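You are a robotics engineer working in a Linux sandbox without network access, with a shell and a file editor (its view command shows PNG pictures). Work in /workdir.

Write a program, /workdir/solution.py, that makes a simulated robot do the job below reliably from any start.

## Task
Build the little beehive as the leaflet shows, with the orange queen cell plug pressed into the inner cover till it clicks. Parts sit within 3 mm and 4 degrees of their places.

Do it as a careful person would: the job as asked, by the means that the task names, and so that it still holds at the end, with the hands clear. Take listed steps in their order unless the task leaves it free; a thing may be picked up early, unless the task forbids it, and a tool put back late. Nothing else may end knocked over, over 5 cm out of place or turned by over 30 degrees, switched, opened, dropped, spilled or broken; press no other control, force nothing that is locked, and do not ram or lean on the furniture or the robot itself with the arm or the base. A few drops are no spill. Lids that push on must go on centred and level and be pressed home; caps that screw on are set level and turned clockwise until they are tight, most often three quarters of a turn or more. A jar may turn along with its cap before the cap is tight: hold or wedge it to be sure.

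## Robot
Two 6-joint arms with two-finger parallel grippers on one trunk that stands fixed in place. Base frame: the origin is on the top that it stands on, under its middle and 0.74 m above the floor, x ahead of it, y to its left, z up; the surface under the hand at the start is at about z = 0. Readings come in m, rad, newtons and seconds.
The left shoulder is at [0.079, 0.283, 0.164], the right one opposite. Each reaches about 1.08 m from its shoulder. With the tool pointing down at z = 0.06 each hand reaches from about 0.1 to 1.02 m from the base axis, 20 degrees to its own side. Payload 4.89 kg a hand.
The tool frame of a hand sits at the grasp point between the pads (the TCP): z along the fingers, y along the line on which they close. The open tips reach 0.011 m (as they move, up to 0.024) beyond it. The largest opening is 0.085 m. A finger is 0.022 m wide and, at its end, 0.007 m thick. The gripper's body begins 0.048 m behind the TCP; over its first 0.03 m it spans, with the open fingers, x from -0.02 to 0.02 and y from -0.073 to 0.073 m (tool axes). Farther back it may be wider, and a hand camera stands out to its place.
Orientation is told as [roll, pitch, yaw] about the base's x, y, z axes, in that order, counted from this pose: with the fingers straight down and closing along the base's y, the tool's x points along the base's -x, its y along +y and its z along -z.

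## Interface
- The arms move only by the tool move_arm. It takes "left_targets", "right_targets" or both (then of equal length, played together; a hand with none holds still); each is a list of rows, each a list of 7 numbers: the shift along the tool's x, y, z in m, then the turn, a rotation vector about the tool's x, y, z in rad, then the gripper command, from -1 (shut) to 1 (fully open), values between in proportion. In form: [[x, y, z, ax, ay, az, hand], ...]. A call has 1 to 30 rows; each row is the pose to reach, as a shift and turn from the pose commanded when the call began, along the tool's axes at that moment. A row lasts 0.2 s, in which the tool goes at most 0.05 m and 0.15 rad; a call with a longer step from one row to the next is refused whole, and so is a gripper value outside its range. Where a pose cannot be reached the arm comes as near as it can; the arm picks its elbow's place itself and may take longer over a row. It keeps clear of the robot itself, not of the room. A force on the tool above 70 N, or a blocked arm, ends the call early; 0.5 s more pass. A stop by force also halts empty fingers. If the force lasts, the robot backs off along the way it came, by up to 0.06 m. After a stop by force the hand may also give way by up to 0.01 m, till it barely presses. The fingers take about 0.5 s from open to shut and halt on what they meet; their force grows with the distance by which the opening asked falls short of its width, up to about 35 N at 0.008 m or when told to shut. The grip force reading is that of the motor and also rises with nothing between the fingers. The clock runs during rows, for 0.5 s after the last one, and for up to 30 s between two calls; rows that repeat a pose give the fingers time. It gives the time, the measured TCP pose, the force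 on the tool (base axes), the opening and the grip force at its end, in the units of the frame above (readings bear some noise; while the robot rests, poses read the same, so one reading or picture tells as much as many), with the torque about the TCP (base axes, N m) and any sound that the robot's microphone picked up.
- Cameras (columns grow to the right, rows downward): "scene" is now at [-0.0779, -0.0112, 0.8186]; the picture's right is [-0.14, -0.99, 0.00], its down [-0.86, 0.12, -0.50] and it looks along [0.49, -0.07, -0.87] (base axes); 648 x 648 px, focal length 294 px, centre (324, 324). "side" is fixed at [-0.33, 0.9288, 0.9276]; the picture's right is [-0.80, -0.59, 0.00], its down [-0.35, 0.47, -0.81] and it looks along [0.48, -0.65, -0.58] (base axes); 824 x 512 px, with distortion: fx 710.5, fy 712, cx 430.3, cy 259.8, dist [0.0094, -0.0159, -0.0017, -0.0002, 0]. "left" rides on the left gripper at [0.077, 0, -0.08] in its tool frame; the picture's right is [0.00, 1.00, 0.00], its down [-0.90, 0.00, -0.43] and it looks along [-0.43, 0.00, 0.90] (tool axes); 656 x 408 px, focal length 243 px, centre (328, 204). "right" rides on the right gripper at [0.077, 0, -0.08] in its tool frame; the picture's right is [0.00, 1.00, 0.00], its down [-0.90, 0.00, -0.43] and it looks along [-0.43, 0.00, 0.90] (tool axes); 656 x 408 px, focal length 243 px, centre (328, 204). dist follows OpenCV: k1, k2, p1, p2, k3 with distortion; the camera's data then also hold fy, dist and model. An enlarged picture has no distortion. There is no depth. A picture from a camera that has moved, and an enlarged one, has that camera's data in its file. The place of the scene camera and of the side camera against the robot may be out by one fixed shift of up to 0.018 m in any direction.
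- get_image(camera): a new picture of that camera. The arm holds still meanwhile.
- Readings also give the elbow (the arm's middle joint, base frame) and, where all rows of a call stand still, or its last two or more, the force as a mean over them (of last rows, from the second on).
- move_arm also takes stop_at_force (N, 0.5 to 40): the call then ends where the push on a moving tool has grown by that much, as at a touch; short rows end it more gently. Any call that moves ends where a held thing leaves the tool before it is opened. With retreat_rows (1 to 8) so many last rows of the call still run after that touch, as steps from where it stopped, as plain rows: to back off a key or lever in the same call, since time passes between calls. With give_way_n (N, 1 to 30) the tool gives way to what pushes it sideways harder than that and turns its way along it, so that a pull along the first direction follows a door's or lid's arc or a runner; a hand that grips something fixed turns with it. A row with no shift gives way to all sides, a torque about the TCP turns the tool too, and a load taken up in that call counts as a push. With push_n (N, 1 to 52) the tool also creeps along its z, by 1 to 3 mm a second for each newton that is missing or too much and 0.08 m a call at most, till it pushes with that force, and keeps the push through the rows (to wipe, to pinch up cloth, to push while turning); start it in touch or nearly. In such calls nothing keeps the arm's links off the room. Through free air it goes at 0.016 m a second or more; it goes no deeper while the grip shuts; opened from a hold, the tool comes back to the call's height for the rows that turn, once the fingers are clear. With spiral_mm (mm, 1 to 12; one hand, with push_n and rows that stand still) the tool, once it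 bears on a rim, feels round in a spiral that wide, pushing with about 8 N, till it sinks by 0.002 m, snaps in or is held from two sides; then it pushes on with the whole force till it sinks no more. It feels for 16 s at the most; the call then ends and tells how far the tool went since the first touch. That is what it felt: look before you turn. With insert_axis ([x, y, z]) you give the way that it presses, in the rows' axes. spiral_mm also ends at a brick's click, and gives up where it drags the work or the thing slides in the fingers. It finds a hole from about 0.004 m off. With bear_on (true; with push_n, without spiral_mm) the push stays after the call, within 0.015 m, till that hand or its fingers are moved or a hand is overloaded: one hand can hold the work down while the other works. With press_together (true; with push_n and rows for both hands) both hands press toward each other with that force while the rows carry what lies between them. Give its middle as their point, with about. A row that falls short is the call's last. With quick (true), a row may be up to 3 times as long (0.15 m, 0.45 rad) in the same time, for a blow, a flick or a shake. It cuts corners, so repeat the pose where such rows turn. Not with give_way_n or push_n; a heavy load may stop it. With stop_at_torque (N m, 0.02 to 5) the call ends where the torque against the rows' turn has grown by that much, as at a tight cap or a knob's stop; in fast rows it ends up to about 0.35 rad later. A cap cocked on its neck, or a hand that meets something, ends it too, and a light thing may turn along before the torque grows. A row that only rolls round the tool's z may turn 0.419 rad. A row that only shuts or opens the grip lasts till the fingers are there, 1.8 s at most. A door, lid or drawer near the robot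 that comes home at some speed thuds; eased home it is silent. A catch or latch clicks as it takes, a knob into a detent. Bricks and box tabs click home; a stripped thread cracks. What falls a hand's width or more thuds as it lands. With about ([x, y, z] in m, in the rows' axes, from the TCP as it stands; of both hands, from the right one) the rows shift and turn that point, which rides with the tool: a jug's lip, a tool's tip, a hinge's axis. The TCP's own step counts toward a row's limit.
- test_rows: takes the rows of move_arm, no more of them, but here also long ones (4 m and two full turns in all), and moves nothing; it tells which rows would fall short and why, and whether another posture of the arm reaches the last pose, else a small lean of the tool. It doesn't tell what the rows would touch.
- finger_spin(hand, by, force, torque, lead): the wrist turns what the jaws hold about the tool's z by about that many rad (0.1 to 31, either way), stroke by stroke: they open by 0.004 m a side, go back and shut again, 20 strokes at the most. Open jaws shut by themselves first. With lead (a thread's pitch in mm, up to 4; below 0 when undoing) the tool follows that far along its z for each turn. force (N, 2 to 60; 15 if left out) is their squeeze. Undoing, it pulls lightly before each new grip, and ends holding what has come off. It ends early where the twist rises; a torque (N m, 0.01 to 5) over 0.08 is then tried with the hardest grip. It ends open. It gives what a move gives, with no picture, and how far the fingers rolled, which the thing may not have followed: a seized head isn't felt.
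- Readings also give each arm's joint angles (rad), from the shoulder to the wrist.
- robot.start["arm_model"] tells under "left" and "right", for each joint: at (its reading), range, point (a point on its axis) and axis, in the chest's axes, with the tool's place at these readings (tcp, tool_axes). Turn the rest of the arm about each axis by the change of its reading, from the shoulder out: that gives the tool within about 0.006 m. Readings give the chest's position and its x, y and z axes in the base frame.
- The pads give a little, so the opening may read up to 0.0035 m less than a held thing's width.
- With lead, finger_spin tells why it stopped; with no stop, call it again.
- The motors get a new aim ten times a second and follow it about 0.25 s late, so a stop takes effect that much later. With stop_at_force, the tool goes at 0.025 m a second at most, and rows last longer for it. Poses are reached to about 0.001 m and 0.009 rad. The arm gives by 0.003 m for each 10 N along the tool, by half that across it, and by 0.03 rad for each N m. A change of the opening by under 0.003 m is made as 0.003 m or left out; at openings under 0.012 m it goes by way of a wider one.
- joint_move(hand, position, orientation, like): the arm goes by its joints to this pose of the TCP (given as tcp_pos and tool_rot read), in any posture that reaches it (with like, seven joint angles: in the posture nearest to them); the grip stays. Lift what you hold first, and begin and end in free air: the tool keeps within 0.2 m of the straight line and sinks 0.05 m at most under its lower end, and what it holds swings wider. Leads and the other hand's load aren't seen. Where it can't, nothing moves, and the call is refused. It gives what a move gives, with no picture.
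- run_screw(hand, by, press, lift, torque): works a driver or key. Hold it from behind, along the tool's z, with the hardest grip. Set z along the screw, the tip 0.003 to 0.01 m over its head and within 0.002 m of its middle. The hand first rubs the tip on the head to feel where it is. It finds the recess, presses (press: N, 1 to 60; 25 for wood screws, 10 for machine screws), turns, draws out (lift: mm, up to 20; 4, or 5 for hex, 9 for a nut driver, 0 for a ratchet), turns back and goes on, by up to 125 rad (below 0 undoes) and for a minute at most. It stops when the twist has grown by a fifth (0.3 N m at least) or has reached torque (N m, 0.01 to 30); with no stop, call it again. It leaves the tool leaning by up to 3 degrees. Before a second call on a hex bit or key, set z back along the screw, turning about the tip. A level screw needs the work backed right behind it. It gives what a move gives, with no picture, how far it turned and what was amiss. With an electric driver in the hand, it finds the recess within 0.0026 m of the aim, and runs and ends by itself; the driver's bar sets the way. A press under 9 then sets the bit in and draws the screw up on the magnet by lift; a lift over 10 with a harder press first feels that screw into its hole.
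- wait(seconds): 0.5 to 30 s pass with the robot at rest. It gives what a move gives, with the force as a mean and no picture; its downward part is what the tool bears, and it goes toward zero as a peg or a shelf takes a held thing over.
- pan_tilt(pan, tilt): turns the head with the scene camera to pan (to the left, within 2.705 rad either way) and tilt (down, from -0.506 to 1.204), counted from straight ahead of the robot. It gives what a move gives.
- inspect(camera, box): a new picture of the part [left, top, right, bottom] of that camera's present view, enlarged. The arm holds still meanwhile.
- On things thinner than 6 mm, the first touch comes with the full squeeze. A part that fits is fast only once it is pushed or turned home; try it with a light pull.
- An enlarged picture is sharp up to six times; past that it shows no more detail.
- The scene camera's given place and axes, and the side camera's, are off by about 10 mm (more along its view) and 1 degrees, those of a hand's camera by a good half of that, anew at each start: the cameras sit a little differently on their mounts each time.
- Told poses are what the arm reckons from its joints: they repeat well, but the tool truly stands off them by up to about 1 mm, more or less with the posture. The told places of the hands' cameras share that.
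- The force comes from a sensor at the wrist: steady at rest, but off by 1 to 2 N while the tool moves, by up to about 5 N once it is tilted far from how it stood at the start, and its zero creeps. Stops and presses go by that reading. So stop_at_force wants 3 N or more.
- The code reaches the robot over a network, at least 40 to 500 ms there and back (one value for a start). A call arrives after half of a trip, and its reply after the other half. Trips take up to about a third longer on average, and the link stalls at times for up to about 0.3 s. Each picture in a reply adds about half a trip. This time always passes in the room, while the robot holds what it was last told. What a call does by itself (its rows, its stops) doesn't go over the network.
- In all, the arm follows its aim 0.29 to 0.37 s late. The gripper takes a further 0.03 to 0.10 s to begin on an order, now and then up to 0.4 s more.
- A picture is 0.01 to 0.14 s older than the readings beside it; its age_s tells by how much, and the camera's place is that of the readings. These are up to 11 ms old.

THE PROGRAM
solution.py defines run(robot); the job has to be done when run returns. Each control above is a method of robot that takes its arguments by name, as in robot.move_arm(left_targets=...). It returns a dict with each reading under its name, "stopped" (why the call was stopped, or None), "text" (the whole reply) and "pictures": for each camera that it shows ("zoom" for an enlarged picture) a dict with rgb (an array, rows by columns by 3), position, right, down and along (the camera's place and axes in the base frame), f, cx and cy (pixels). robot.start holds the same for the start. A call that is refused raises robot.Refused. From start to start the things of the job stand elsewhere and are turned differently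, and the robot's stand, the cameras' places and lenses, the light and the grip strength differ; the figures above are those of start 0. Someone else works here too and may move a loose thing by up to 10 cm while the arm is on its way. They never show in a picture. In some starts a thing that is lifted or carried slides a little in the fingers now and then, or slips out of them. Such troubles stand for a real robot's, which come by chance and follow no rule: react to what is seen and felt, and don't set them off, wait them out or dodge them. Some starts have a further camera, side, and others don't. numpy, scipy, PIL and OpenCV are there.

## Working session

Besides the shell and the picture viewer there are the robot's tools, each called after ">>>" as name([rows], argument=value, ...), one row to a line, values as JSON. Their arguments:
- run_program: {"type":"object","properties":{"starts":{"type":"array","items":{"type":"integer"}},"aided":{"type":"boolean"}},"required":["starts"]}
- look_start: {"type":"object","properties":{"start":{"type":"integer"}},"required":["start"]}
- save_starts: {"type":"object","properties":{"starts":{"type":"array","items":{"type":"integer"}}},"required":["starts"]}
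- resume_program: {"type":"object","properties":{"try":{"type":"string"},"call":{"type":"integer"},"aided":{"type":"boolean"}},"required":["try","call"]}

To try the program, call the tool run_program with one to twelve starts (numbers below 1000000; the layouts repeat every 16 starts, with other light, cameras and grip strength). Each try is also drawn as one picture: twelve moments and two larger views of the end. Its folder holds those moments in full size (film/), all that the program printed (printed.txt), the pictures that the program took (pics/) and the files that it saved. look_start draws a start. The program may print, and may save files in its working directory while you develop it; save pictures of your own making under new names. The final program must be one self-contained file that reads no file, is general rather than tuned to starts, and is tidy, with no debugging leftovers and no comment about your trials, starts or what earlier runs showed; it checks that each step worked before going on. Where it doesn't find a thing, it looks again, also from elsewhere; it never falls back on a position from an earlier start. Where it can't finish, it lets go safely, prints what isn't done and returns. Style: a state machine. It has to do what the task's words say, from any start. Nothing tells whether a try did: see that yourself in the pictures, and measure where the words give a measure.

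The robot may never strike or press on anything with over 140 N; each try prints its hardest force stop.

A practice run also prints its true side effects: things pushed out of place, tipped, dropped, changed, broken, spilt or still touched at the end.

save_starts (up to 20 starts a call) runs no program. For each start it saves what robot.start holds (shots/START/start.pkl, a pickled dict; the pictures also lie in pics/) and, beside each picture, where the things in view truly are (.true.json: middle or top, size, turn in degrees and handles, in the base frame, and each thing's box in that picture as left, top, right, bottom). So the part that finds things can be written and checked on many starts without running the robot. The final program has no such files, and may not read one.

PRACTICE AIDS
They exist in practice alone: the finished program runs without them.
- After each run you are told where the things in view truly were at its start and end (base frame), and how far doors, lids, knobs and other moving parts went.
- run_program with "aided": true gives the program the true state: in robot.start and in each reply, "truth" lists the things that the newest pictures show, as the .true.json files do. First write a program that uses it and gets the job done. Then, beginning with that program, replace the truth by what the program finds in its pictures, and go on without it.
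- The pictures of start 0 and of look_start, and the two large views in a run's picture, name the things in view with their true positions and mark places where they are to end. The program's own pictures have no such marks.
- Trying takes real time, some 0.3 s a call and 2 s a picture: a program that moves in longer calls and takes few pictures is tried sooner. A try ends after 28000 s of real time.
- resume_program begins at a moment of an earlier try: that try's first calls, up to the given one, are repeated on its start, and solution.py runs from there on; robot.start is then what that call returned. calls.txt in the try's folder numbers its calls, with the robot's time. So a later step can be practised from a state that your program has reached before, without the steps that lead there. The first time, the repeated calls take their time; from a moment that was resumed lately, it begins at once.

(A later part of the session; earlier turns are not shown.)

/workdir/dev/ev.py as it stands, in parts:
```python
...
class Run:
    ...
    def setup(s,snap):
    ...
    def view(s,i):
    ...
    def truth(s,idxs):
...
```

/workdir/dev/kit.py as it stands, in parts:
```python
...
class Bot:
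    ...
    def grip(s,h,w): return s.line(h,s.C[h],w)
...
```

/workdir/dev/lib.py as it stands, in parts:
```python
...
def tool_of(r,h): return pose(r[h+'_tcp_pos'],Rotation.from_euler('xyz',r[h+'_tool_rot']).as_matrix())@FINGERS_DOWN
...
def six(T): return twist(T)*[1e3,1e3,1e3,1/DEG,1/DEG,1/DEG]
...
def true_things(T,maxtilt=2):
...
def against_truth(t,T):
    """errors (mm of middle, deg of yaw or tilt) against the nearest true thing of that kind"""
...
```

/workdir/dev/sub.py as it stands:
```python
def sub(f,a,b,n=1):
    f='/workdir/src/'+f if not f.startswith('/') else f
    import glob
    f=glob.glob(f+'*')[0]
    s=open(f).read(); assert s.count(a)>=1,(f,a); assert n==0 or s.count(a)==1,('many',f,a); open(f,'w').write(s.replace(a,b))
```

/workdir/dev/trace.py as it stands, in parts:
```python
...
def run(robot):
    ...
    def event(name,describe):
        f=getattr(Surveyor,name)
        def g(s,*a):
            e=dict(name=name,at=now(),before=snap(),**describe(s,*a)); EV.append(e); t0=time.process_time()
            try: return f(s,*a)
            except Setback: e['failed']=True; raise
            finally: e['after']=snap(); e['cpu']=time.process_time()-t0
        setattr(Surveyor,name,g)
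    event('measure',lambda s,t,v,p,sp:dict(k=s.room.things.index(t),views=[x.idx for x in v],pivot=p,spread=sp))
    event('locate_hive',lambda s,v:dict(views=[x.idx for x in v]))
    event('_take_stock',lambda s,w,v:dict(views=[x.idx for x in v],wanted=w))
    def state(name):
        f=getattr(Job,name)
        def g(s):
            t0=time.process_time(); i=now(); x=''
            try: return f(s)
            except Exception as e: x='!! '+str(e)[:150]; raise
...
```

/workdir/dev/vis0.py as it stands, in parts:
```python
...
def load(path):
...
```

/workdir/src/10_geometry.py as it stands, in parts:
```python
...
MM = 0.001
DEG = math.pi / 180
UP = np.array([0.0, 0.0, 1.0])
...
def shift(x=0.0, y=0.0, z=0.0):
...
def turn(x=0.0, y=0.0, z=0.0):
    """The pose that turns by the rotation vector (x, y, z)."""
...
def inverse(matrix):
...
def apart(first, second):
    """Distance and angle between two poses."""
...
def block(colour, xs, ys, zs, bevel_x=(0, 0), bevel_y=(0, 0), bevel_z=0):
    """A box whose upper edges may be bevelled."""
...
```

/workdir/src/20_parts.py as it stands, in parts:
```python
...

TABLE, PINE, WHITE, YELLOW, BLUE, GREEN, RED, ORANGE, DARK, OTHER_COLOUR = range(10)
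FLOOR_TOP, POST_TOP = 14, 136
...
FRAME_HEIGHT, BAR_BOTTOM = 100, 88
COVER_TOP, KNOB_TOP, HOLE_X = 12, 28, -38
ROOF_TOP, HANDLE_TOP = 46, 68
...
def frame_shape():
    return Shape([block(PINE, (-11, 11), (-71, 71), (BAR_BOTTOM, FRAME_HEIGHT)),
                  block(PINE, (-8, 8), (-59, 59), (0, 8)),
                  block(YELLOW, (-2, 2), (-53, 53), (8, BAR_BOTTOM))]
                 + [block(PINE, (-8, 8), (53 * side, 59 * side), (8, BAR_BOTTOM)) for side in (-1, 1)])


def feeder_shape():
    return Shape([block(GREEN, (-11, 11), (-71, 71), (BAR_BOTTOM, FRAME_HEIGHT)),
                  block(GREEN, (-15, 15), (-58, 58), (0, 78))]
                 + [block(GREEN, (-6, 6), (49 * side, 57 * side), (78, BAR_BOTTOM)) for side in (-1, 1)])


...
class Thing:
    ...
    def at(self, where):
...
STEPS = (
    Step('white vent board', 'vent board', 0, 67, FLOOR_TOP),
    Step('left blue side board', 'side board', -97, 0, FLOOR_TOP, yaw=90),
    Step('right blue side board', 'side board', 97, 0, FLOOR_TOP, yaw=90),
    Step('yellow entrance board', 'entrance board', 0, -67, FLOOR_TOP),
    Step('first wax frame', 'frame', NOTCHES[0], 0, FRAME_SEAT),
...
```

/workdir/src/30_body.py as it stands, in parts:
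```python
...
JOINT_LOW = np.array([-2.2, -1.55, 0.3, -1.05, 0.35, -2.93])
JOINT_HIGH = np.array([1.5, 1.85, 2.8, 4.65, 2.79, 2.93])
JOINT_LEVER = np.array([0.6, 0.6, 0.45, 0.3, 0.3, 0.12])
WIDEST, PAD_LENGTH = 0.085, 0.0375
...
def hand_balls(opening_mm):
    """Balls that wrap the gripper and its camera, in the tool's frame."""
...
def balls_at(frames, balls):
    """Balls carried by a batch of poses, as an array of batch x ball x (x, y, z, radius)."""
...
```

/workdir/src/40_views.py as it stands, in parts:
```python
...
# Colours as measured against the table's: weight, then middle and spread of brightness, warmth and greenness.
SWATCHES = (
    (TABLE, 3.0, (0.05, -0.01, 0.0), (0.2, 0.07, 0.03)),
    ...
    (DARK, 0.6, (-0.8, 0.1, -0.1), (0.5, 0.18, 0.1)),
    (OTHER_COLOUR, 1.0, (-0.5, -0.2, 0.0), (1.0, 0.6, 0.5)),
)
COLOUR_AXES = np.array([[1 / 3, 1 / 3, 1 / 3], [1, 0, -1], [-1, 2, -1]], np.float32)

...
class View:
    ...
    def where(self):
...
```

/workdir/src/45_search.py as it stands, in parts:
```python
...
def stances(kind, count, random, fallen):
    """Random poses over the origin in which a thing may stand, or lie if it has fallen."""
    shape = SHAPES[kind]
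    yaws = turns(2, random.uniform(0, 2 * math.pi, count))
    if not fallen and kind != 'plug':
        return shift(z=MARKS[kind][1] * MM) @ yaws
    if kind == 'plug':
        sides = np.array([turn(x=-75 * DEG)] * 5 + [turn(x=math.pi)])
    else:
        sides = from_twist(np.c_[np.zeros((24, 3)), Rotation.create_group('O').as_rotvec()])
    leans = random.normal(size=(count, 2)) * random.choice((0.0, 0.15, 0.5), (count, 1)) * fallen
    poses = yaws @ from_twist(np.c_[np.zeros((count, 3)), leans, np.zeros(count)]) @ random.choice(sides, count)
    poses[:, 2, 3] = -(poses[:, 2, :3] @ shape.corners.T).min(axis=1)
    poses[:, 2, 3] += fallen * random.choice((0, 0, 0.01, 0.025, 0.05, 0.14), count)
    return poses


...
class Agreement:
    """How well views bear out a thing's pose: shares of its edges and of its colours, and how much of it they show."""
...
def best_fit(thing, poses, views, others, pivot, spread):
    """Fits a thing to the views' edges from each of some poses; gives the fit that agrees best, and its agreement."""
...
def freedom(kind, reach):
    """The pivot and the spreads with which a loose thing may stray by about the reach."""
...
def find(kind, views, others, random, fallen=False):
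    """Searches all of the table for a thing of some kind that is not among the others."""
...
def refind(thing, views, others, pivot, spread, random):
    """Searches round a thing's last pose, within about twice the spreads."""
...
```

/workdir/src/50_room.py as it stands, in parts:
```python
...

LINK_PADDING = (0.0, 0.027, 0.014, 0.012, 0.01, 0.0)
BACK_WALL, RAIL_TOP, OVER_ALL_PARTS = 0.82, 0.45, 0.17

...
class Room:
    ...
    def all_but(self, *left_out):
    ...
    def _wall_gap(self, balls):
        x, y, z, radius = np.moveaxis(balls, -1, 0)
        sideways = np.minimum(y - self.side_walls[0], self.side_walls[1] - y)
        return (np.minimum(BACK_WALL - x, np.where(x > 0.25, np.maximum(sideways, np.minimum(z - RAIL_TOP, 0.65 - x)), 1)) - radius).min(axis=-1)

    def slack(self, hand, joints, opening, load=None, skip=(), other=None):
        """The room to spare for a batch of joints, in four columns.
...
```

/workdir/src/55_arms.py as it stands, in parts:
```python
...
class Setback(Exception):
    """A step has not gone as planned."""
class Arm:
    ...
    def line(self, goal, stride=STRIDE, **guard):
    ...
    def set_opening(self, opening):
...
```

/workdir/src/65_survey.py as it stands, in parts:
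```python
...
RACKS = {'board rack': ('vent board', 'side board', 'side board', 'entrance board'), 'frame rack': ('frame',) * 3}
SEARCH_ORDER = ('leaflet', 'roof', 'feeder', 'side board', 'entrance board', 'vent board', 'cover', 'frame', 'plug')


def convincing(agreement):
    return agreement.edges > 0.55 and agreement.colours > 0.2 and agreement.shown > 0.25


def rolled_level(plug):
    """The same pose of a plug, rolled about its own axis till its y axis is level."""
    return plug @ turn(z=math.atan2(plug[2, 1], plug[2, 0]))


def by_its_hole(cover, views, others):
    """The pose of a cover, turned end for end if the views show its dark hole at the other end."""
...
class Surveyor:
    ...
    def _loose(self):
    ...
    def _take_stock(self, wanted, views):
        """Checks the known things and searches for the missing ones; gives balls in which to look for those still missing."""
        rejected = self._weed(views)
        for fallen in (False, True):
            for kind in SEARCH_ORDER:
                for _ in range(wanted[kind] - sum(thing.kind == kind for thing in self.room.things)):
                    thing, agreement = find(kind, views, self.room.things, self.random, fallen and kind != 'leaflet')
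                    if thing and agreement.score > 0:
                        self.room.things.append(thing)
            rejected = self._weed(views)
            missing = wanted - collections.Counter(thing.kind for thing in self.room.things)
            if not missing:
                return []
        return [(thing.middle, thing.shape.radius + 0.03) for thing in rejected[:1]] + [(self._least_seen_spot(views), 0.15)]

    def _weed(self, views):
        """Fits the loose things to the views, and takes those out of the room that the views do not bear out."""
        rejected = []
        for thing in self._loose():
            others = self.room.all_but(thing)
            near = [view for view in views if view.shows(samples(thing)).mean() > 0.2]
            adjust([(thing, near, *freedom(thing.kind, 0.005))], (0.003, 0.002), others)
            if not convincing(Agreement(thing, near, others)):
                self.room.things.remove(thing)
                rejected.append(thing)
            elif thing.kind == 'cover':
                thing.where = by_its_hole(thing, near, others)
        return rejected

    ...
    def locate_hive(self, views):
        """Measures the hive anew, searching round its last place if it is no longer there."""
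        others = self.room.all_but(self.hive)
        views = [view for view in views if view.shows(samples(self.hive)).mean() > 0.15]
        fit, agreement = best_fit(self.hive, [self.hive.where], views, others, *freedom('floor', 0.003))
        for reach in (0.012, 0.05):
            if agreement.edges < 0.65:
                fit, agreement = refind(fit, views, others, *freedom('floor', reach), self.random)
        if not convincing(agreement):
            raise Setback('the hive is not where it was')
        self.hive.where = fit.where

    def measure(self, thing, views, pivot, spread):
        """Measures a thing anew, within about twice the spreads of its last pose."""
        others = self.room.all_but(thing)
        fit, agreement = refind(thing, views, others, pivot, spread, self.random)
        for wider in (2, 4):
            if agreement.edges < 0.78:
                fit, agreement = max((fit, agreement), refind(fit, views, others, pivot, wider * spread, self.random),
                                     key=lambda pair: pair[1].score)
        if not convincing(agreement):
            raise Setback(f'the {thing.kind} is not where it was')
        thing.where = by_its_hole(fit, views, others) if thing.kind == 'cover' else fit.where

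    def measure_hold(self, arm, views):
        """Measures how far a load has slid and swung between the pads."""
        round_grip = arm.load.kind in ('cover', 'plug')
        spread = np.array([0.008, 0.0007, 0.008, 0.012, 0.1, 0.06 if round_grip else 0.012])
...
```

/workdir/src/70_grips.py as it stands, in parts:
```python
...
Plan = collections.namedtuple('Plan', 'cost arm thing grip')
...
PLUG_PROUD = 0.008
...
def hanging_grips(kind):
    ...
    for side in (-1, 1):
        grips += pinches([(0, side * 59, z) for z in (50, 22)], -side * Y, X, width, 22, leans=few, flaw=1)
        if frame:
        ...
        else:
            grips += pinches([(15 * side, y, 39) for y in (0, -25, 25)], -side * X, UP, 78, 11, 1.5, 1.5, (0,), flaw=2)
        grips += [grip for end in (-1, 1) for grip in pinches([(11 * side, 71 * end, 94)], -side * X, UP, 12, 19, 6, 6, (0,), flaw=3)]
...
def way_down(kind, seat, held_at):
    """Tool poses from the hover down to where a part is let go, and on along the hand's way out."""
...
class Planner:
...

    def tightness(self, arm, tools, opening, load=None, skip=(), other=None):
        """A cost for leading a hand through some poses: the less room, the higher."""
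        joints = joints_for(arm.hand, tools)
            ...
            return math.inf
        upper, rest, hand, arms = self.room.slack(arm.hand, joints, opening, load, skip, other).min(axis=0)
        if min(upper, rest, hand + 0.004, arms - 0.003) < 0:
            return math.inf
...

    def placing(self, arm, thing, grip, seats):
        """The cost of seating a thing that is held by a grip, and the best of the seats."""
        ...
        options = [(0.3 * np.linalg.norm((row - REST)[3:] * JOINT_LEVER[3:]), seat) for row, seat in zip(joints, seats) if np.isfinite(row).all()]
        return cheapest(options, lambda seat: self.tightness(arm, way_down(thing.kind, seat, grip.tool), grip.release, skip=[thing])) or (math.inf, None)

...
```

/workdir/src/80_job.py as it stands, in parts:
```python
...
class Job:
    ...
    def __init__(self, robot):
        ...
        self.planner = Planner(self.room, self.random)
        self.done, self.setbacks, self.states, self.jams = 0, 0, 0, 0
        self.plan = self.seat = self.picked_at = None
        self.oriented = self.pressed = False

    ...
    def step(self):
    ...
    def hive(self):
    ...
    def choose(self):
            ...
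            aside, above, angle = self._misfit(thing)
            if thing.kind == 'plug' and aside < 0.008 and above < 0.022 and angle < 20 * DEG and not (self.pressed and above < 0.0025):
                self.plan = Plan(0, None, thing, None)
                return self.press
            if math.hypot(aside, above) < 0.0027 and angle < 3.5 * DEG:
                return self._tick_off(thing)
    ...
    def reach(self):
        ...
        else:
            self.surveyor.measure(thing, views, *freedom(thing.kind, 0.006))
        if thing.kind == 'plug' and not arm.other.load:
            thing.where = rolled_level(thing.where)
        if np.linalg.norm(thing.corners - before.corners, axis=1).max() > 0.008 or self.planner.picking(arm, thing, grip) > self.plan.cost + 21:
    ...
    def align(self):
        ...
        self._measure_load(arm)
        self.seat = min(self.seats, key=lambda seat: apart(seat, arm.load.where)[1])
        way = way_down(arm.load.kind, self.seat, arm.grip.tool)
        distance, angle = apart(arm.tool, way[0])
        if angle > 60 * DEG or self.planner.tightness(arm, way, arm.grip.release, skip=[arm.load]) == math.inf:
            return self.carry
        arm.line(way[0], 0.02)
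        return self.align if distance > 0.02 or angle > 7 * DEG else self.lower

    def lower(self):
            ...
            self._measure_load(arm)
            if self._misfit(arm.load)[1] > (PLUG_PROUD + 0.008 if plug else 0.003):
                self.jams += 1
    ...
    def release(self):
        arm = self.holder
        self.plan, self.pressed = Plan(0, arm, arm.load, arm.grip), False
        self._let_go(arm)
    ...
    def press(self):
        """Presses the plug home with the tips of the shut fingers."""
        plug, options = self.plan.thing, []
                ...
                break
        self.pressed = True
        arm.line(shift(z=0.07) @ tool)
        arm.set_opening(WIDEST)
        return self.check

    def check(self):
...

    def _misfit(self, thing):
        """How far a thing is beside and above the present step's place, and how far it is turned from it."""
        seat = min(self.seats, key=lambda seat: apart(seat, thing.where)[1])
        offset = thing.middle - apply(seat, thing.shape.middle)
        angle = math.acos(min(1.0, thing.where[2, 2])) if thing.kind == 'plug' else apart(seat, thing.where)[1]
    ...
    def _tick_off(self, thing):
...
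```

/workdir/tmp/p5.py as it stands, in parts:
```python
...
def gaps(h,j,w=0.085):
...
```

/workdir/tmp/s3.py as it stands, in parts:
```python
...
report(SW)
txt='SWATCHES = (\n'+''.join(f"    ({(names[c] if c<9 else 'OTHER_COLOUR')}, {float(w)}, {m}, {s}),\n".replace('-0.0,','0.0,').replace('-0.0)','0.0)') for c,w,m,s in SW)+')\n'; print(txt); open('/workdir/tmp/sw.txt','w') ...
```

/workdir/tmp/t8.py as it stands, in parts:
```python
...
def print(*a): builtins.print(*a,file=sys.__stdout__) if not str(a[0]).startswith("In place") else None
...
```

```bash
cd /workdir && cp -r src src_012 && cat > tmp/e1.py <<'E'
exec(open('dev/sub.py').read())
import re
s=open('src/40_views.py').read()
a=s.index('SWATCHES = ('); b=s.index('COLOUR_AXES')
open('src/40_views.py','w').write(s[:a]+open('tmp/sw.txt').read().rstrip()+'\n'+s[b:])
sub('20','ORANGE, DARK, OTHER_COLOUR = range(10)','ORANGE, OTHER_COLOUR = range(9)')
sub('20','DARK,','OTHER_COLOUR,',0)
sub('20','block(PINE, (-8, 8), (-59, 59), (0, 8))','block(PINE, (-8, 8), (-60.5, 60.5), (0, 8))')
sub('20','block(YELLOW, (-2, 2), (-53, 53), (8, BAR_BOTTOM))','block(YELLOW, (-4, 4), (-54.5, 54.5), (8, BAR_BOTTOM))')
sub('20','(53 * side, 59 * side)','(54.5 * side, 60.5 * side)')
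sub('20','(-58, 58), (0, 78))','(-60, 60), (0, 76))')
sub('20','(49 * side, 57 * side), (78, BAR_BOTTOM)','(50 * side, 57 * side), (76, BAR_BOTTOM)')
sub('70','side * 59, z','side * 60, z')
sub('70','[(15 * side, y, 39) for y in (0, -25, 25)], -side * X, UP, 78, 11, 1.5, 1.5','[(15 * side, y, 38) for y in (0, -25, 25)], -side * X, UP, 76, 11, 4, 4')
sub('30','1.85, 2.8, 4.65','1.85, 2.75, 4.65')
sub('50','''        sideways = np.minimum(y - self.side_walls[0], self.side_walls[1] - y)
        return (np.minimum(BACK_WALL - x, np.where(x > 0.25, np.maximum(sideways, np.minimum(z - RAIL_TOP, 0.65 - x)), 1)) - radius).min(axis=-1)''',
'''        sideways = np.minimum(y - self.side_walls[0], self.side_walls[1] - y) + np.interp(x, (0.1, 0.3), (0.08, 0))
        return (np.minimum(BACK_WALL - x, np.maximum(sideways, np.minimum(z - RAIL_TOP, 0.65 - x))) - radius).min(axis=-1)''')
sub('50','RAIL_TOP, OVER_ALL_PARTS = 0.82, 0.45,','RAIL_TOP, OVER_ALL_PARTS = 0.82, 0.48,')
sub('50','LINK_PADDING = (0.0,','LINK_PADDING = (0.02,')
sub('45','''        sides = np.array([turn(x=-75 * DEG)] * 5 + [turn(x=math.pi)])''','''        sides = np.array([turn(x=-75 * DEG)] * 3 + [turn(x=math.pi)] * fallen)''')
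E
python tmp/e1.py; cat > tmp/p7.py <<'E'
exec(open('dev/ev.py').read().split("if __name__")[0])
SNUG=np.array([0.0007,0.0007,0.0003,0.004,0.004,0.008])
rnd=np.random.default_rng(0)
for d in sys.argv[1:]:
    r=Run(d); checks=[t for t in r.TR if t[0]=='check']; out=[]
    for e in r.EV:
        if e['name']!='measure' or not any(t[2]<=e['at']<=t[3] for t in checks): continue
        A=r.setup(e['before']); t=A[e['k']]; hive=[x for x in A if x.kind=='floor'][0]; step=STEPS[e['before']['done']]
        V=[r.view(i) for i in e['views']]; O=[o for o in A if o is not t]; T=r.truth(e['views'])
        seat=min(hive.where@step.variants,key=lambda s:apart(s,t.where)[1])
        s,a=best_fit(t,[seat],V,O,shift(*t.shape.middle),SNUG)
        f,b=refind(t,V,O,*freedom(t.kind,0.006),rnd)
        es=against_truth(t.at(seat),T); 
        if es is None: continue
        dd=six(inverse(seat)@f.where)
        if t.kind=='cover': print(d[5:],'cover nominal err',es[[0,1,3]],'snug err',against_truth(s,T)[[0,1,3]],'free err',against_truth(f,T)[[0,1,3]])
        elif np.abs(dd[3:5]).max()>2.5 or b.edges-a.edges>0.05 or np.abs(es).max()>2.2: print(d[5:],e['before']['done'],t.kind,'seat err',es,'snug e%.2f c%.2f s%.2f free e%.2f'%(a.edges,a.colours,a.shown,b.edges),dd)
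E
export OMP_NUM_THREADS=1; (python tmp/p7.py runs/012_start{96,97,98,101,102,103} > tmp/o1.txt 2>&1 & python tmp/p7.py runs/012_start{104,105,107,108,109,110} > tmp/o2.txt 2>&1; wait); cat tmp/o1.txt tmp/o2.txt
```

```text
012_start96 4 frame seat err [-1.36 -0.05 -0.   -0.59  0.02] snug e0.85 c0.81 s3.00 free e0.81 [-8.53 -1.17  0.68  0.14  4.75  0.18]
012_start96 cover nominal err [-0.69 -0.29  0.31] snug err [-0.32 -0.35  0.32] free err [-0.3  -0.34  0.33]
012_start96 9 plug seat err [ 0.16  1.91 -1.   -7.73  0.02] snug e0.82 c0.87 s2.75 free e0.88 [  1.35  -0.83   1.26   1.54  -0.37 -10.29]
012_start96 9 plug seat err [ 0.26  2.04 -0.   -7.67  0.02] snug e0.87 c0.83 s2.33 free e0.88 [ 0.59 -1.27  0.47  0.97 -0.03 -2.19]
012_start97 cover nominal err [-0.44  0.38  0.06] snug err [-0.1  -0.41  0.03] free err [-0.06 -0.43  0.02]
012_start97 9 plug seat err [ -0.52  -1.07  -1.01 -20.93   0.  ] snug e0.95 c0.80 s2.05 free e0.95 [  1.28  -1.94   0.68  -0.68   0.1  -28.97]
012_start97 9 plug seat err [ -0.42  -1.13  -0.01 -51.     0.  ] snug e0.96 c0.77 s1.63 free e0.97 [ 1.55 -0.48  0.33 -0.7  -0.24  6.1 ]
012_start98 0 vent board seat err [ 0.63 -0.3  -0.   -0.07  0.  ] snug e0.86 c0.17 s3.61 free e0.91 [ 0.06 -0.28  1.48  0.19 -0.19  0.25]
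012_start98 cover nominal err [ 0.82 -0.33  0.02] snug err [ 0.84 -0.43  0.2 ] free err [ 0.83 -0.44  0.21]
012_start98 9 plug seat err [ 0.77 -1.52 -1.   16.06  0.  ] snug e0.90 c0.81 s2.45 free e0.94 [  1.4    0.31   1.43  -0.27  -0.02 -23.69]
012_start98 9 plug seat err [  0.84  -1.45  -0.   -13.91   0.  ] snug e0.96 c0.83 s2.02 free e0.97 [0.37 1.23 0.48 0.05 0.59 5.51]
012_start101 4 frame seat err [-0.44  1.22  0.02  0.87  0.  ] snug e0.83 c0.85 s3.57 free e0.89 [-1.4  -1.1   1.28 -0.39  0.34 -0.21]
012_start101 cover nominal err [-0.83 -0.43 -0.45] snug err [-0.55 -0.41 -0.4 ] free err [-0.53 -0.39 -0.41]
012_start101 9 plug seat err [ -0.15   2.09  -0.98 -72.28   0.  ] snug e0.83 c0.37 s2.51 free e0.93 [  2.25  -0.73   1.7    0.31  -0.54 -23.7 ]
012_start101 9 plug seat err [ -0.02   2.08   0.02 -57.3    0.  ] snug e0.92 c0.33 s2.15 free e0.94 [ 0.61 -1.13  0.55  0.31  0.65  7.66]
012_start102 cover nominal err [ 0.48  0.57 -0.39] snug err [ 0.39  0.47 -0.07] free err [ 0.45  0.46 -0.02]
012_start102 9 plug seat err [ -0.84   2.1   -0.01 -15.37   0.01] snug e0.91 c0.86 s2.43 free e0.92 [ 0.89 -1.42  0.31  0.46 -0.13 -3.3 ]
012_start103 cover nominal err [-0.38 -0.38  0.15] snug err [-0.4  -0.02 -0.08] free err [-0.42 -0.01 -0.09]
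012_start103 9 plug seat err [  0.21  -2.55  -0.98 -10.04   0.  ] snug e0.88 c0.89 s2.03 free e0.93 [ 1.05  1.57  0.99  0.44  0.81 31.68]
012_start103 9 plug seat err [ 0.12 -2.43  0.02 -9.99  0.  ] snug e0.94 c0.89 s1.63 free e0.96 [ 1.39  1.26  0.71 -0.55  0.07  4.96]
012_start104 6 frame seat err [ 0.13  0.8  -0.04 -0.36  0.01] snug e0.89 c0.85 s2.41 free e0.91 [ 8.05 -0.21  0.36 -0.13 -4.43 -0.27]
012_start104 cover nominal err [ 0.76 -0.24 -0.23] snug err [ 0.44 -0.62  0.12] free err [ 0.4  -0.65  0.14]
012_start104 9 plug seat err [ 0.26 -2.35 -1.04 14.82  0.01] snug e0.82 c0.80 s3.10 free e0.88 [ 0.8   1.69  1.76 -0.22 -0.15  7.87]
012_start104 9 plug seat err [ 0.2  -2.26 -0.04 13.78  0.01] snug e0.86 c0.80 s2.35 free e0.90 [ 0.91  2.4   0.69  0.86 -0.66  2.67]
012_start105 cover nominal err [ 0.1  -0.72 -0.5 ] snug err [-0.1  -0.57 -0.2 ] free err [-0.05 -0.56 -0.2 ]
012_start105 9 plug seat err [-2.05 -0.59 -1.02  7.6   0.02] snug e0.89 c0.80 s3.09 free e0.92 [ 1.68 -1.9   1.33 -0.42 -0.01 13.78]
012_start105 9 plug seat err [-1.99 -0.64 -0.02  7.57  0.02] snug e0.90 c0.76 s2.34 free e0.92 [ 1.38 -2.75  0.33 -1.91  0.22  0.87]
012_start107 cover nominal err [0.08 0.69 0.57] snug err [0.48 0.43 0.42] free err [0.3  0.44 0.49]
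012_start108 6 frame seat err [-0.18  0.71  0.01 -0.11  0.01] snug e0.93 c0.77 s2.39 free e0.85 [-7.2  -0.04 -0.21  0.61  4.45 -0.16]
012_start108 cover nominal err [-1.08  0.32 -0.03] snug err [-0.36  0.5   0.03] free err [-0.34  0.52  0.03]
012_start108 9 plug seat err [-0.6  -1.2  -0.99 19.01  0.01] snug e0.90 c0.44 s3.02 free e0.93 [ 1.96  0.08  1.41 -0.3  -0.12 -4.15]
012_start108 9 plug seat err [-0.15 -1.28  0.01  3.95  0.01] snug e0.92 c0.68 s2.44 free e0.92 [ 1.28  0.76 -0.17 -0.02  0.53  7.33]
012_start109 cover nominal err [-0.74 -0.25 -0.51] snug err [-0.14  0.42 -0.34] free err [-0.23  0.45 -0.29]
012_start109 9 plug seat err [-0.71 -2.91 -1.01 18.55  0.02] snug e0.86 c0.87 s2.35 free e0.89 [ 1.66 -0.36  0.94 -2.89 -0.03 -6.15]
012_start109 9 plug seat err [-1.05 -2.93 -0.01 18.47  0.02] snug e0.85 c0.68 s2.35 free e0.88 [ 3.    0.89 -0.77 -0.48 -0.75  6.7 ]
012_start109 9 plug seat err [ -0.32   0.19  16.97 -34.59  -6.99] snug e0.51 c0.19 s2.37 free e0.56 [ 10.26  -6.76   5.79  -5.49 -19.67  -2.59]
012_start110 cover nominal err [-0.97  0.24  0.48] snug err [-0.06  0.28  0.4 ] free err [-0.01  0.29  0.4 ]
012_start110 9 plug seat err [-1.63 -0.46 -0.99 49.41  0.01] snug e0.86 c0.83 s3.10 free e0.89 [-1.45 -1.63  1.13 -0.71 -0.88 22.44]
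012_start110 9 plug seat err [-1.55 -0.53  0.01 49.42  0.01] snug e0.85 c0.69 s2.34 free e0.86 [-2.75 -0.8  -0.43  0.48  0.37  8.62]
```

```bash
cd /workdir && cat > tmp/e2.py <<'E'
exec(open('dev/sub.py').read())
sub('20','COVER_TOP, KNOB_TOP, HOLE_X = 12, 28, -38','COVER_TOP, KNOB_TOP, HOLE_X = 12, 28, -40')
sub('65','''def convincing(agreement):
    return agreement.edges > 0.55 and agreement.colours > 0.2 and agreement.shown > 0.25


def rolled_level(plug):
    """The same pose of a plug, rolled about its own axis till its y axis is level."""
    return plug @ turn(z=math.atan2(plug[2, 1], plug[2, 0]))
''','''def convincing(agreement, least):
    return agreement.shown > 0.25 and agreement.edges > (least if agreement.colours > 0.2 else SURE)


def squared_up(plug):
    """The same pose of a plug, rolled about its own axis till its x axis points up or, if it stands, ahead."""
    row = 2 if abs(plug[2, 2]) < 0.8 else 0
    return plug @ turn(z=math.atan2(plug[row, 1], plug[row, 0]))


def better(*fits):
    return max((fit for fit in fits if fit[0]), key=lambda fit: fit[1].score)
''')
sub('65','''SEARCH_ORDER = (''','''LIKELY, GOOD, SURE = 0.56, 0.66, 0.78
SNUG = np.array([0.0007, 0.0007, 0.0003, 0.004, 0.004, 0.008])
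SEARCH_ORDER = (''')
sub('65','''            missing = wanted - collections.Counter(thing.kind for thing in self.room.things)
            if not missing:
''','''            if wanted <= collections.Counter(['leaflet'] + [thing.kind for thing in self.room.things]):
''')
sub('65','''            if not convincing(Agreement(thing, near, others)):
''','''            if not convincing(Agreement(thing, near, others), 0.4 if thing.kind == 'leaflet' else LIKELY):
''')
sub('65','''            if agreement.edges < 0.65:
                fit, agreement = refind(fit, views, others, *freedom('floor', reach), self.random)
        if not convincing(agreement):''','''            if agreement.edges < GOOD:
                fit, agreement = refind(fit, views, others, *freedom('floor', reach), self.random)
        if not convincing(agreement, LIKELY):''')
s=open('src/65_survey.py').read()
a=s.index('    def measure(self'); b=s.index('    def measure_hold')
s=s[:a]+'''    def measure(self, thing, views, pivot, spread, seat=None):
        """Measures a thing anew: near its last pose first, then farther and farther from it.

        If it ought to sit in a seat, any other pose has to agree clearly better with the views to be believed.
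        """
        others, loose = self.room.all_but(thing), thing in self._loose()
        fit, agreement = refind(thing, views, others, pivot, spread, self.random)
        if seat is not None:
            seated = best_fit(thing, [seat], views, others, pivot, SNUG)
            fit, agreement = seated if seated[1].edges > max(GOOD, agreement.edges - 0.08) else (fit, agreement)
        for wider in (2, 4):
            if agreement.edges < SURE:
                fit, agreement = better((fit, agreement), refind(fit, views, others, pivot, wider * spread, self.random))
        for fallen in (False, True):
            if agreement.edges < SURE and loose:
                fit, agreement = better((fit, agreement), find(thing.kind, views, others, self.random, fallen))
        if not convincing(agreement, GOOD if loose else LIKELY):
            if loose:
                self.room.things.remove(thing)
            raise Setback(f'the {thing.kind} is not where it was')
        thing.where = by_its_hole(fit, views, others) if thing.kind == 'cover' else fit.where

'''+s[b:]
open('src/65_survey.py','w').write(s)
sub('80','rolled_level','squared_up',0)
sub('80','''            if thing.kind == 'plug' and aside < 0.008 and above < 0.022 and angle < 20 * DEG and not (self.pressed and above < 0.0025):
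                self.plan = Plan(0, None, thing, None)
                return self.press
''','''            if thing.kind == 'plug' and aside < 0.008 and above < 0.022 and angle < 20 * DEG:
                self.plan = Plan(0, None, thing, None)
                return self._tick_off(thing) if self.presses > 1 and above < 0.003 else self.press
''')
sub('80','''self.done, self.setbacks, self.states, self.jams = 0, 0, 0, 0''','''self.done = self.setbacks = self.states = self.jams = self.presses = 0''')
sub('80','''self.oriented = self.pressed = False''','''self.oriented = False''')
sub('80','''self.plan, self.pressed = Plan(0, arm, arm.load, arm.grip), False''','''self.plan, self.presses = Plan(0, arm, arm.load, arm.grip), 0''')
sub('80','''        """Presses the plug home with the tips of the shut fingers."""''','''        """Presses the plug with the tips of the shut fingers till it clicks."""''')
sub('80','''        self.pressed = True
        arm.line(shift(z=0.07) @ tool)
        arm.set_opening(WIDEST)
        return self.check
''','''        self.presses += 1
        following = self._tick_off(plug) if clicked else self.check
        arm.line(shift(z=0.07) @ tool)
        arm.set_opening(WIDEST)
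        return following
''')
sub('80','''        self.surveyor.measure(thing, views, *freedom(thing.kind, 0.006))
        return self.choose
''','''        self.surveyor.measure(thing, views, *freedom(thing.kind, 0.006), self._nearest_seat(thing))
        return self.choose
''')
sub('80','''        self.seat = min(self.seats, key=lambda seat: apart(seat, arm.load.where)[1])''','''        self.seat = self._nearest_seat(arm.load)''')
sub('80','''    def _misfit(self, thing):''','''    def _nearest_seat(self, thing):
        return min(self.seats, key=lambda seat: apart(seat, thing.where)[1])

    def _misfit(self, thing):''')
sub('80','''        seat = min(self.seats, key=lambda seat: apart(seat, thing.where)[1])
        offset''','''        seat = self._nearest_seat(thing)
        offset''')
E
python tmp/e2.py; sed -i "s/event('measure',lambda s,t,v,p,sp:dict(k=s.room.things.index(t),views=\[x.idx for x in v\],pivot=p,spread=sp))/event('measure',lambda s,t,v,p,sp,seat=None:dict(k=s.room.things.index(t),views=[x.idx for x in v],pivot=p,spread=sp,seat=seat))/" dev/trace.py; grep -n "event('measure'" dev/trace.py; python dev/ev.py runs/012_start97 tr 1 2 | cut -c1-1500;  python dev/ev.py runs/012_start97 ev 1 2; cat dev/fake.py | head -80
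```

```text
21:    event('measure',lambda s,t,v,p,sp,seat=None:dict(k=s.room.things.index(t),views=[x.idx for x in v],pivot=p,spread=sp,seat=seat))

[1] choose:101 choose:101<side board left cost 0.8 flaw 0.4 w 8> reach:101 grasp:108 lift:112 carry:113 align:115 lower:120 release:122 check:124
[2] choose:128 choose:128<side board left cost 6.2 flaw 3.2 w 8> reach:128 grasp:134 lift:138 carry:139 align:140 lower:145 align:152 lower:157 align:164 lower:169 align:176 lower:181 align:188 lower:193(1.8s) release:199 check:201(1.8s)<!! the side board is not where it was> recover:205(3.0s)
10 107 side board slr  err [ 0.05 -0.95 -0.45 -0.45  0.11] was [-0.2 -1.   1.6 -0.4  0.1] e0.92 c0.86 s2.34
11 118 side board slr  err [ 0.65  0.37 -0.16  0.09  0.46] was [-0.5  0.4 -0.4  0.2  0.2] e0.95 c0.97 s2.98
14 127 side board slr  err [ 0.23 -0.49 -0.76  0.15  0.21] was [-0.  -0.3 -0.1  0.1  0.5] e0.98 c0.97 s1.48
15 133 side board lr  err [-0.59 -0.36 -0.15 -0.47  0.08] was [-0.3 -0.7  1.2 -0.5  0.1] e0.98 c0.97 s2.33
16 143 side board slr  err [ 0.07  0.3   0.39 -0.11  0.13] was [-0.3  0.3  0.1  0.   0.2] e0.98 c0.93 s3.15
18 150 side board slr  err [ 0.49  0.36  0.26 -0.08  0.11] was [ 0.7  0.3  0.5 -0.2  0.2] e0.96 c0.95 s1.91
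20 155 side board slr  err [-0.08 -0.36  0.57 -0.14  0.08] was [ 0.  -0.2  0.4 -0.1  0.1] e0.97 c0.93 s3.15
22 162 side board slr  err [ 0.32 -0.07 -0.23 -0.35  0.45] was [ 0.  -0.6  0.1 -0.2  0.1] e0.96 c0.95 s1.89
24 167 side board slr  err [-0.22 -0.5   0.51 -0.27  0.37] was [-0.1 -0.5  0.1 -0.3  0.4] e0.97 c0.92 s3.16
26 174 side board slr  err [ 0.35 -0.46 -0.15  0.16  0.27] was [ 0.1 -0.5  0.   0.2  0.3] e0.97 c0.94 s1.90
28 179 side board slr  err [ 0.35 -0.21  0.56  0.19  0.  ] was [ 0.5 -0.3  0.4  0.2  0.3] e0.98 c0.93 s3.16
30 186 side board slr  err [-0.23  0.42 -0.45 -0.66  0.  ] was [-0.4  1.2 -0.1 -0.9  0. ] e0.96 c0.93 s1.90
32 191 side board slr  err [ 0.49 -0.29  0.02  0.4   0.  ] was [ 0.6 -0.7  0.1  0.3  0. ] e0.95 c0.93 s3.16
34 198 side board slr  err [ -6.55   3.52 -11.85  -0.47   0.  ] was [ 0.7  0.8 -0.5 -0.5  0. ] e0.72 c0.82 s1.63
37 204 side board slr FAILED err [-8.55  4.52 -5.85 -0.47  0.  ] was [-8.5  4.5 -5.9 -0.5  0. ] e0.42 c0.75 s2.01
39 215 stock sslr cpu 2.2 13
exec(open('/workdir/dev/lib.py').read())
class Fake:
    class Refused(Exception): pass
    def __init__(s,d):
        s.start=d; s.r={k:v for k,v in d.items() if k!='pictures'}; s.T={h:links(h,np.delete(d[h+'_joint angles'],2))[-1][0] for h in SIDES}; s.t=0; s.calls=0; s.job=None; s.worst={}; s.state=''
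        for h in SIDES: s.put(h)
    def put(s,h):
        T=s.T[h]; q=joints_for(h,T)[0]; assert np.isfinite(q).all(),('no ik',h,s.state)
        s.r[h+'_tcp_pos']=list(T[:3,3]); s.r[h+'_tool_rot']=list(Rotation.from_matrix((T@FINGERS_DOWN)[:3,:3]).as_euler('xyz')); s.r[h+'_joint angles']=list(np.insert(q,2,0))
    def wait(s,seconds): s.t+=seconds; s.calls+=1; return dict(s.r,stopped=None)
    def move_arm(s,left_targets=None,right_targets=None,stop_at_force=None):
        h='left' if left_targets else 'right'; rows=np.array(left_targets or right_targets); assert 1<=len(rows)<=30
        d=np.diff(np.vstack([np.zeros(6),rows[:,:6]]),axis=0)
        assert np.linalg.norm(d[:,:3],axis=1).max()<.05 and np.linalg.norm(d[:,3:],axis=1).max()<.15,('step',np.linalg.norm(d[:,3:],axis=1).max())
        Ts=s.T[h]@from_twist(rows[:,:6]); arm=s.job.arms[h]; stopped=None; w=(rows[-1,6]+1)*.0425
        if s.state=='lower':
            z=(Ts@arm.hold)[:,2,3]-s.job.seat[2,3]
            if z.min()<0: Ts=np.array([*Ts[z>0],s.job.seat@inverse(arm.hold)]); stopped='as much as was asked'
        if s.state=='press' and stop_at_force:
            Ts=Ts[:6]; stopped='as much as was asked'; s.job.plan.thing.where=s.job.seats[0]
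        q=joints_for(h,Ts); assert np.isfinite(q).all(),('no ik on way',s.state)
        ww=max(w,arm.grip.width if arm.load else 0)
        if w==0 and s.state=='grasp': ww=s.job.plan.grip.width
        sl=s.job.room.slack(h,q,ww,None,[arm.load,s.job.plan.thing if s.job.plan and s.state in('grasp','release','press') else None],arm.other.balls).min(0)
        s.worst[s.state]=np.minimum(s.worst.get(s.state,1),sl)
        s.T[h]=Ts[-1]; s.put(h); s.r[h+'_width']=ww; s.t+=.5+.2*len(Ts); s.calls+=1
        return dict(s.r,stopped=stopped,heard='snap' if s.state=='press' and stopped else None)
def layout(n,rng):
    T=shot_truth(n); things=true_things(T,20)
    things=[t for t in things if t.kind!='leaflet']+[t for t in true_things(T,90) if t.kind=='leaflet']
    for t in T:
        if t['name']=='queen cell plug':
            things.append(Thing('plug',shift(*t['centre'][:2],0.0075)@turn(z=(t['yaw']+90)*DEG)@turn(x=-75*DEG)@shift(z=-.021))); things[-1].where[2,3]-=things[-1].bottom
    return things
def fake_run(n,edit=None,verbose=False,seed=0,first=0):
    d=pickle.load(open(f'/workdir/shots/{n}/start.pkl','rb')); F=Fake(d); job=F.job=Job(F); rng=np.random.default_rng(seed); things=layout(n,rng)
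    S=job.surveyor; S.hive=[t for t in things if t.kind=='floor'][0]; y=S.hive.middle[1]
    for st in STEPS[:first]: things.remove([t for t in things if t.kind==st.kind][0])
    job.done=first; S.hive.shape=hive_shape(STEPS[:first])
    job.eyes.take=lambda cam,*a,**k: job.eyes.view(cam)
    def bearings():
        job.room.things=[t for t in things if t.kind in('floor','leaflet')]; job.room.level=.15
        job.room.least_pan={h:min(a.joints[0],.1)-.005 for h,a in job.arms.items()}; job.room.side_walls=(min(y-.66,-.5),max(y+.66,.5))
        for a in job.arms.values(): assert a.rest()
        vs=[]
        if not edit:
          for a in job.arms.values(): vs+=S._calibrate_hand(a,None)
        job.room.things=things; S._add_racks()
        if edit: edit(job,rng)
        return vs
    globals()['calibrate']=lambda *a:5
    S.get_bearings=bearings; S._take_stock=lambda *a:[]; S.locate_hive=lambda v:None; S.measure=lambda *a:None
    log=[]
    for name in('get_bearings','choose','reach','grasp','lift','carry','offer','take_over','align','lower','release','press','check','recover','finish'):
        def wrapd(f=getattr(job,name),name=name):
            F.state=name; t0=time.process_time(); s0=F.t
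            try: return f()
            finally:
                x=''
                if name in('choose','take_over') and job.plan and job.plan.grip and job.done<11 and job.plan.thing.kind==job.step.kind and (not log or log[-1][0]!='check'):
                    p=job.plan; x=f'{p.thing.kind[:5]}:{p.arm.hand[0]} c{p.cost:.1f} f{p.grip.flaw:.1f}'
                log.append((name,time.process_time()-t0,F.t-s0,x))
                if verbose: print(log[-1])
        setattr(job,name,wrapd)
    import io,contextlib
    out=io.StringIO()
    with contextlib.redirect_stdout(sys.stdout if verbose else out): job.run()
    cpu=collections.Counter()
    for l in log: cpu[l[0]]+=l[1]
    print(n,'done',job.done,'sim %.0f'%F.t,'calls',F.calls,'cpu',{k:round(v) for k,v in cpu.items() if v>1.5},[l for l in out.getvalue().split('\n') if 'Setback' in l][:2])
    print('   ',' | '.join(l[3] for l in log if l[3])[:400])
    print('   ',{k:(v*1e3).round().astype(int).tolist() for k,v in F.worst.items() if (v<(-.002,-.002,0,.005)).any()})
    return job,F
if __name__=='__main__':
    for n in sys.argv[1:]:
        if n!='v': fake_run(int(n),verbose='v' in sys.argv)
```

```bash
cd /workdir && cat > tmp/p8.py <<'E'
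exec(open('dev/ev.py').read().split("if __name__")[0])
r=Run('runs/012_start97')
for j in (16,18,22,26,30,34):
    e=r.EV[j]; A=r.setup(r.EV[j+1]['after']); t=A[e['k']]; hive=[x for x in A if x.kind=='floor'][0]; T=r.truth(e['views'])
    th=[x for x in true_things(T,5) if x.kind=='floor'][0]; tb=min([x for x in true_things(T,5) if x.kind=='side board'],key=lambda x:np.linalg.norm(x.middle-t.middle))
    rd=[r.L[i][2] for i in range(e['at'],0,-1) if 'left_tcp_pos' in r.L[i][2]][0]
    print(j,'true rel',six(inverse(th.where)@tb.where),'meas rel',six(inverse(hive.where)@t.where),'hive err',six(inverse(th.where)@hive.where)[[0,1,5]],'F',np.array(rd['left_contact_force']))
print('grip',six(inverse(t.where)@tool_of(rd,'left')), (inverse(hive.where)@tool_of(rd,'left')).round(2))
for i in range(145,200):
    n,kw,x=r.L[i]
    if n=='move_arm' and x['stopped']: print(i,np.array(x['left_tcp_pos'])*1e3,x['left_contact_force'],x['left_ft_torque'],x['stopped'][:90])
E
python tmp/p8.py
```

```text
16 true rel [ 96.55   0.2  171.     0.     0.    90.  ] meas rel [ 96.03   0.53 171.39   0.14   0.05  89.91] hive err [ 0.08 -0.23 -0.02] F [ 0.5 -0.4 -1.2]
18 true rel [97.1  -1.72 20.    0.    0.   90.  ] meas rel [96.47 -1.14 20.26  0.03  0.12 89.98] hive err [ 0.05 -0.15 -0.06] F [ 0.1 -0.8 -1.1]
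22 true rel [97.1  -1.72 20.    0.    0.   90.  ] meas rel [96.54 -1.07 19.78  0.42  0.27 89.69] hive err [ 0.08 -0.12 -0.05] F [-0.3 -0.5 -0.5]
26 true rel [96.83 -0.76 21.    0.    0.   90.  ] meas rel [97.25 -0.33 20.85 -0.14 -0.27 90.11] hive err [0.2  0.05 0.05] F [-1.7 -1.1 -0.2]
30 true rel [96.54 -0.52 21.    0.    0.   90.  ] meas rel [96.8  -0.25 20.54 -0.13 -0.46 89.92] hive err [-0.2   0.59 -0.58] F [-1.7 -1.3 -0.4]
34 true rel [97.06 -2.45 20.    0.    0.   90.  ] meas rel [94.2  -8.6  -3.02  0.22  0.02 90.07] hive err [ 0.28 -0.05 -0.38] F [-2.3 -1.   0.4]
grip [  74.84   -3.75  185.64   -0.3  -144.86   -0.02] [[-0.   -1.   -0.    0.1 ]
 [-0.82  0.   -0.57  0.05]
 [ 0.57  0.   -0.82  0.15]
 [ 0.    0.    0.    1.  ]]
146 [457.9  79.8 154.8] [-0.2, -0.9, -0.8] [0.16, 0.04, -0.08] stopped in row 11 (left hand): the force on the tool changed by as much as was asked; the 
158 [457.4  79.  154.5] [-0.7, -0.4, -0.7] [0.11, -0.06, -0.07] stopped in row 12 (left hand): the force on the tool changed by as much as was asked; the 
170 [458.3  79.6 155.7] [0.2, -0.7, -1.3] [0.13, 0.01, -0.06] stopped in row 11 (left hand): the force on the tool changed by as much as was asked; the 
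182 [459.9  80.1 155.3] [-1.2, -0.9, -0.7] [0.14, -0.01, -0.04] stopped in row 11 (left hand): the force on the tool changed by as much as was asked; the 
194 [459.9  79.7 154.2] [-2.0, -0.6, 0.3] [0.11, 0.04, 0.06] stopped in row 14 (left hand): the force on the tool changed by as much as was asked; the 
```

```bash
cd /workdir && cat >> tmp/p8.py <<'E'
print('---')
hv=hive.at(np.eye(4)); g=inverse(t.where)@tool_of([r.L[i][2] for i in (143,142,141,140) if 'left_tcp_pos' in r.L[i][2]][0],'left')
e=r.EV[16]; A=r.setup(e['after']); t=A[e['k']]; g=inverse(t.where)@tool_of(r.L[140][2],'left')
for z in (20,14):
  for w in (8,16,22):
    b=balls_at((shift(0.097,0,z*MM)@turn(z=90*DEG)@g)[None],hand_balls(w))[0]
    print(z,w,hv.shape.gaps(b[:,:3],b[:,3],0.05).min()*1e3)
E
python tmp/p8.py | sed -n '/---/,$p'
```

```text
---
20 8 -0.8366381793306616
20 16 -0.8375695995215182
20 22 0.21598259416556828
14 8 -2.7857088496432336
14 16 -2.7589699815149995
14 22 -0.8374825080219852
```

```bash
cd /workdir && cat > tmp/e3.py <<'E'
exec(open('dev/sub.py').read())
sub('70','''    def tightness(self, arm, tools, opening, load=None, skip=(), other=None):
        """A cost for leading a hand through some poses: the less room, the higher."""''','''    def tightness(self, arm, tools, opening, skip=(), other=None, give=0.004):
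        """A cost for leading a hand through some poses: the less room, the higher. Loose things may give a little."""''')
sub('70','''self.room.slack(arm.hand, joints, opening, load, skip, other).min(axis=0)
        if min(upper, rest, hand + 0.004, arms - 0.003) < 0:''','''self.room.slack(arm.hand, joints, opening, None, skip, other).min(axis=0)
        if min(upper, rest, hand + give, arms - 0.003) < 0:''')
sub('70','''    def placing(self, arm, thing, grip, seats):''','''    def seating(self, arm, thing, grip, seat):
        way = way_down(thing.kind, seat, grip.tool)
        cost = self.tightness(arm, way[:4], grip.width, [thing], give=0)
        return max(cost, self.tightness(arm, way[3:], grip.release, [thing], give=0.001)) if cost < math.inf else cost

    def placing(self, arm, thing, grip, seats):''')
sub('70','''lambda seat: self.tightness(arm, way_down(thing.kind, seat, grip.tool), grip.release, skip=[thing])) or''','''functools.partial(self.seating, arm, thing, grip)) or''')
sub('80','''        way = way_down(arm.load.kind, self.seat, arm.grip.tool)
        distance, angle = apart(arm.tool, way[0])
        if angle > 60 * DEG or self.planner.tightness(arm, way, arm.grip.release, skip=[arm.load]) == math.inf:
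            return self.carry
        arm.line(way[0], 0.02)
''','''        hover = way_down(arm.load.kind, self.seat, arm.grip.tool)[0]
        distance, angle = apart(arm.tool, hover)
        if angle > 60 * DEG or self.planner.seating(arm, arm.load, arm.grip, self.seat) == math.inf:
            return self.carry
        arm.line(hover, 0.02)
''')
sub('80','''            if self._misfit(arm.load)[1] > (PLUG_PROUD + 0.008 if plug else 0.003):''','''            if self._misfit(arm.load)[1] > {'plug': PLUG_PROUD + 0.008, 'cover': 0.003}.get(self.step.kind, 0.003 + 0.005 * (self.jams > 0)):''')
E
python tmp/e3.py; export OMP_NUM_THREADS=1; (python dev/fake.py 0 1 2 3 4 5 6 7 > tmp/o1.txt 2>&1 & python dev/fake.py 8 10 11 12 13 14 15 > tmp/o2.txt 2>&1; wait); cat tmp/o1.txt tmp/o2.txt | grep -v '^    {}' | sed 's/ c0\.[0-9] f0\.[0-9]//g' | cut -c1-330
```

```text
0 done 11 sim 436 calls 241 cpu {'choose': 4, 'reach': 13} []
    vent :l | side :l | side :l | entra:l | frame:r | frame:r | frame:r | feede:r | cover:l | plug:r | roof:r
1 done 2 sim 202 calls 127 cpu {'choose': 6} ['Setback: no hand can take the right blue side board as it lies', 'Setback: no hand can take the right blue side board as it lies']
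    vent :l | side :l
2 done 11 sim 490 calls 267 cpu {'choose': 8, 'reach': 2, 'carry': 2, 'offer': 2} []
    vent :l | side :l | side :l | entra:l | frame:r | frame:r | frame:r c7.9 f2.3 | frame:l c1.2 f0.9 | feede:r c2.3 f1.1 | cover:l | plug:l | roof:r
3 done 11 sim 432 calls 235 cpu {'choose': 4, 'reach': 2} []
    vent :l | side :l | side :l | entra:l | frame:r | frame:r | frame:r c1.1 f0.0 | feede:r | cover:l | plug:l | roof:r
4 done 11 sim 410 calls 229 cpu {'choose': 4, 'reach': 2} []
    vent :l | side :l | side :l | entra:l | frame:r | frame:r | frame:r | feede:r | cover:l | plug:l | roof:r
5 done 11 sim 457 calls 248 cpu {'choose': 12, 'reach': 2} []
    vent :l | side :l c1.2 f0.0 | side :l | entra:l | frame:r | frame:r | frame:r | feede:r | cover:l | plug:l c7.0 f2.0 | plug:r | roof:r
    {'grasp': [29, 15, -1, 3]}
6 done 11 sim 422 calls 233 cpu {'get_bearings': 2, 'choose': 4} []
    vent :l | side :l | side :l | entra:l | frame:r | frame:r | frame:r | feede:r | cover:l | plug:r | roof:r
7 done 11 sim 452 calls 249 cpu {'choose': 4, 'reach': 2} []
    vent :l | side :l | side :l | entra:l | frame:r | frame:r | frame:r | feede:r c7.3 f2.2 | feede:l | cover:l | plug:r | roof:r
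8 done 11 sim 420 calls 228 cpu {'choose': 4, 'reach': 2} []
    vent :l | side :l | side :l | entra:l | frame:r | frame:r | frame:r | feede:r c1.2 f0.7 | cover:l | plug:r | roof:r
10 done 11 sim 427 calls 233 cpu {'choose': 4, 'reach': 4} []
    vent :l | side :l | side :l | entra:l | frame:r | frame:r | frame:r | feede:r | cover:l | plug:r | roof:r
11 done 11 sim 471 calls 251 cpu {'get_bearings': 3, 'choose': 10, 'reach': 3, 'offer': 2} []
    vent :l | side :l | side :l | entra:l | frame:r | frame:r | frame:r | feede:r | cover:l | plug:l c9.3 f2.0 | plug:r | roof:r
    {'grasp': [43, 17, -1, 3]}
12 done 11 sim 455 calls 241 cpu {'choose': 5, 'reach': 3} []
    vent :l | side :l | side :l | entra:l c1.0 f0.7 | frame:r | frame:r | frame:r | feede:r c1.2 f0.7 | cover:l | plug:r | roof:r
13 done 11 sim 424 calls 232 cpu {'choose': 4, 'reach': 4} []
    vent :l | side :l | side :l | entra:l | frame:r | frame:r | frame:r | feede:r c3.6 f1.2 | cover:l | plug:r | roof:r
14 done 11 sim 426 calls 233 cpu {'choose': 4, 'reach': 3} []
    vent :l | side :l | side :l | entra:l | frame:r | frame:r | frame:r | feede:r | cover:l | plug:r | roof:r
15 done 11 sim 429 calls 235 cpu {'get_bearings': 2, 'choose': 4, 'reach': 2} []
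    vent :l | side :l | side :l | entra:l | frame:r | frame:r | frame:r | feede:r | cover:l | plug:r | roof:r
```

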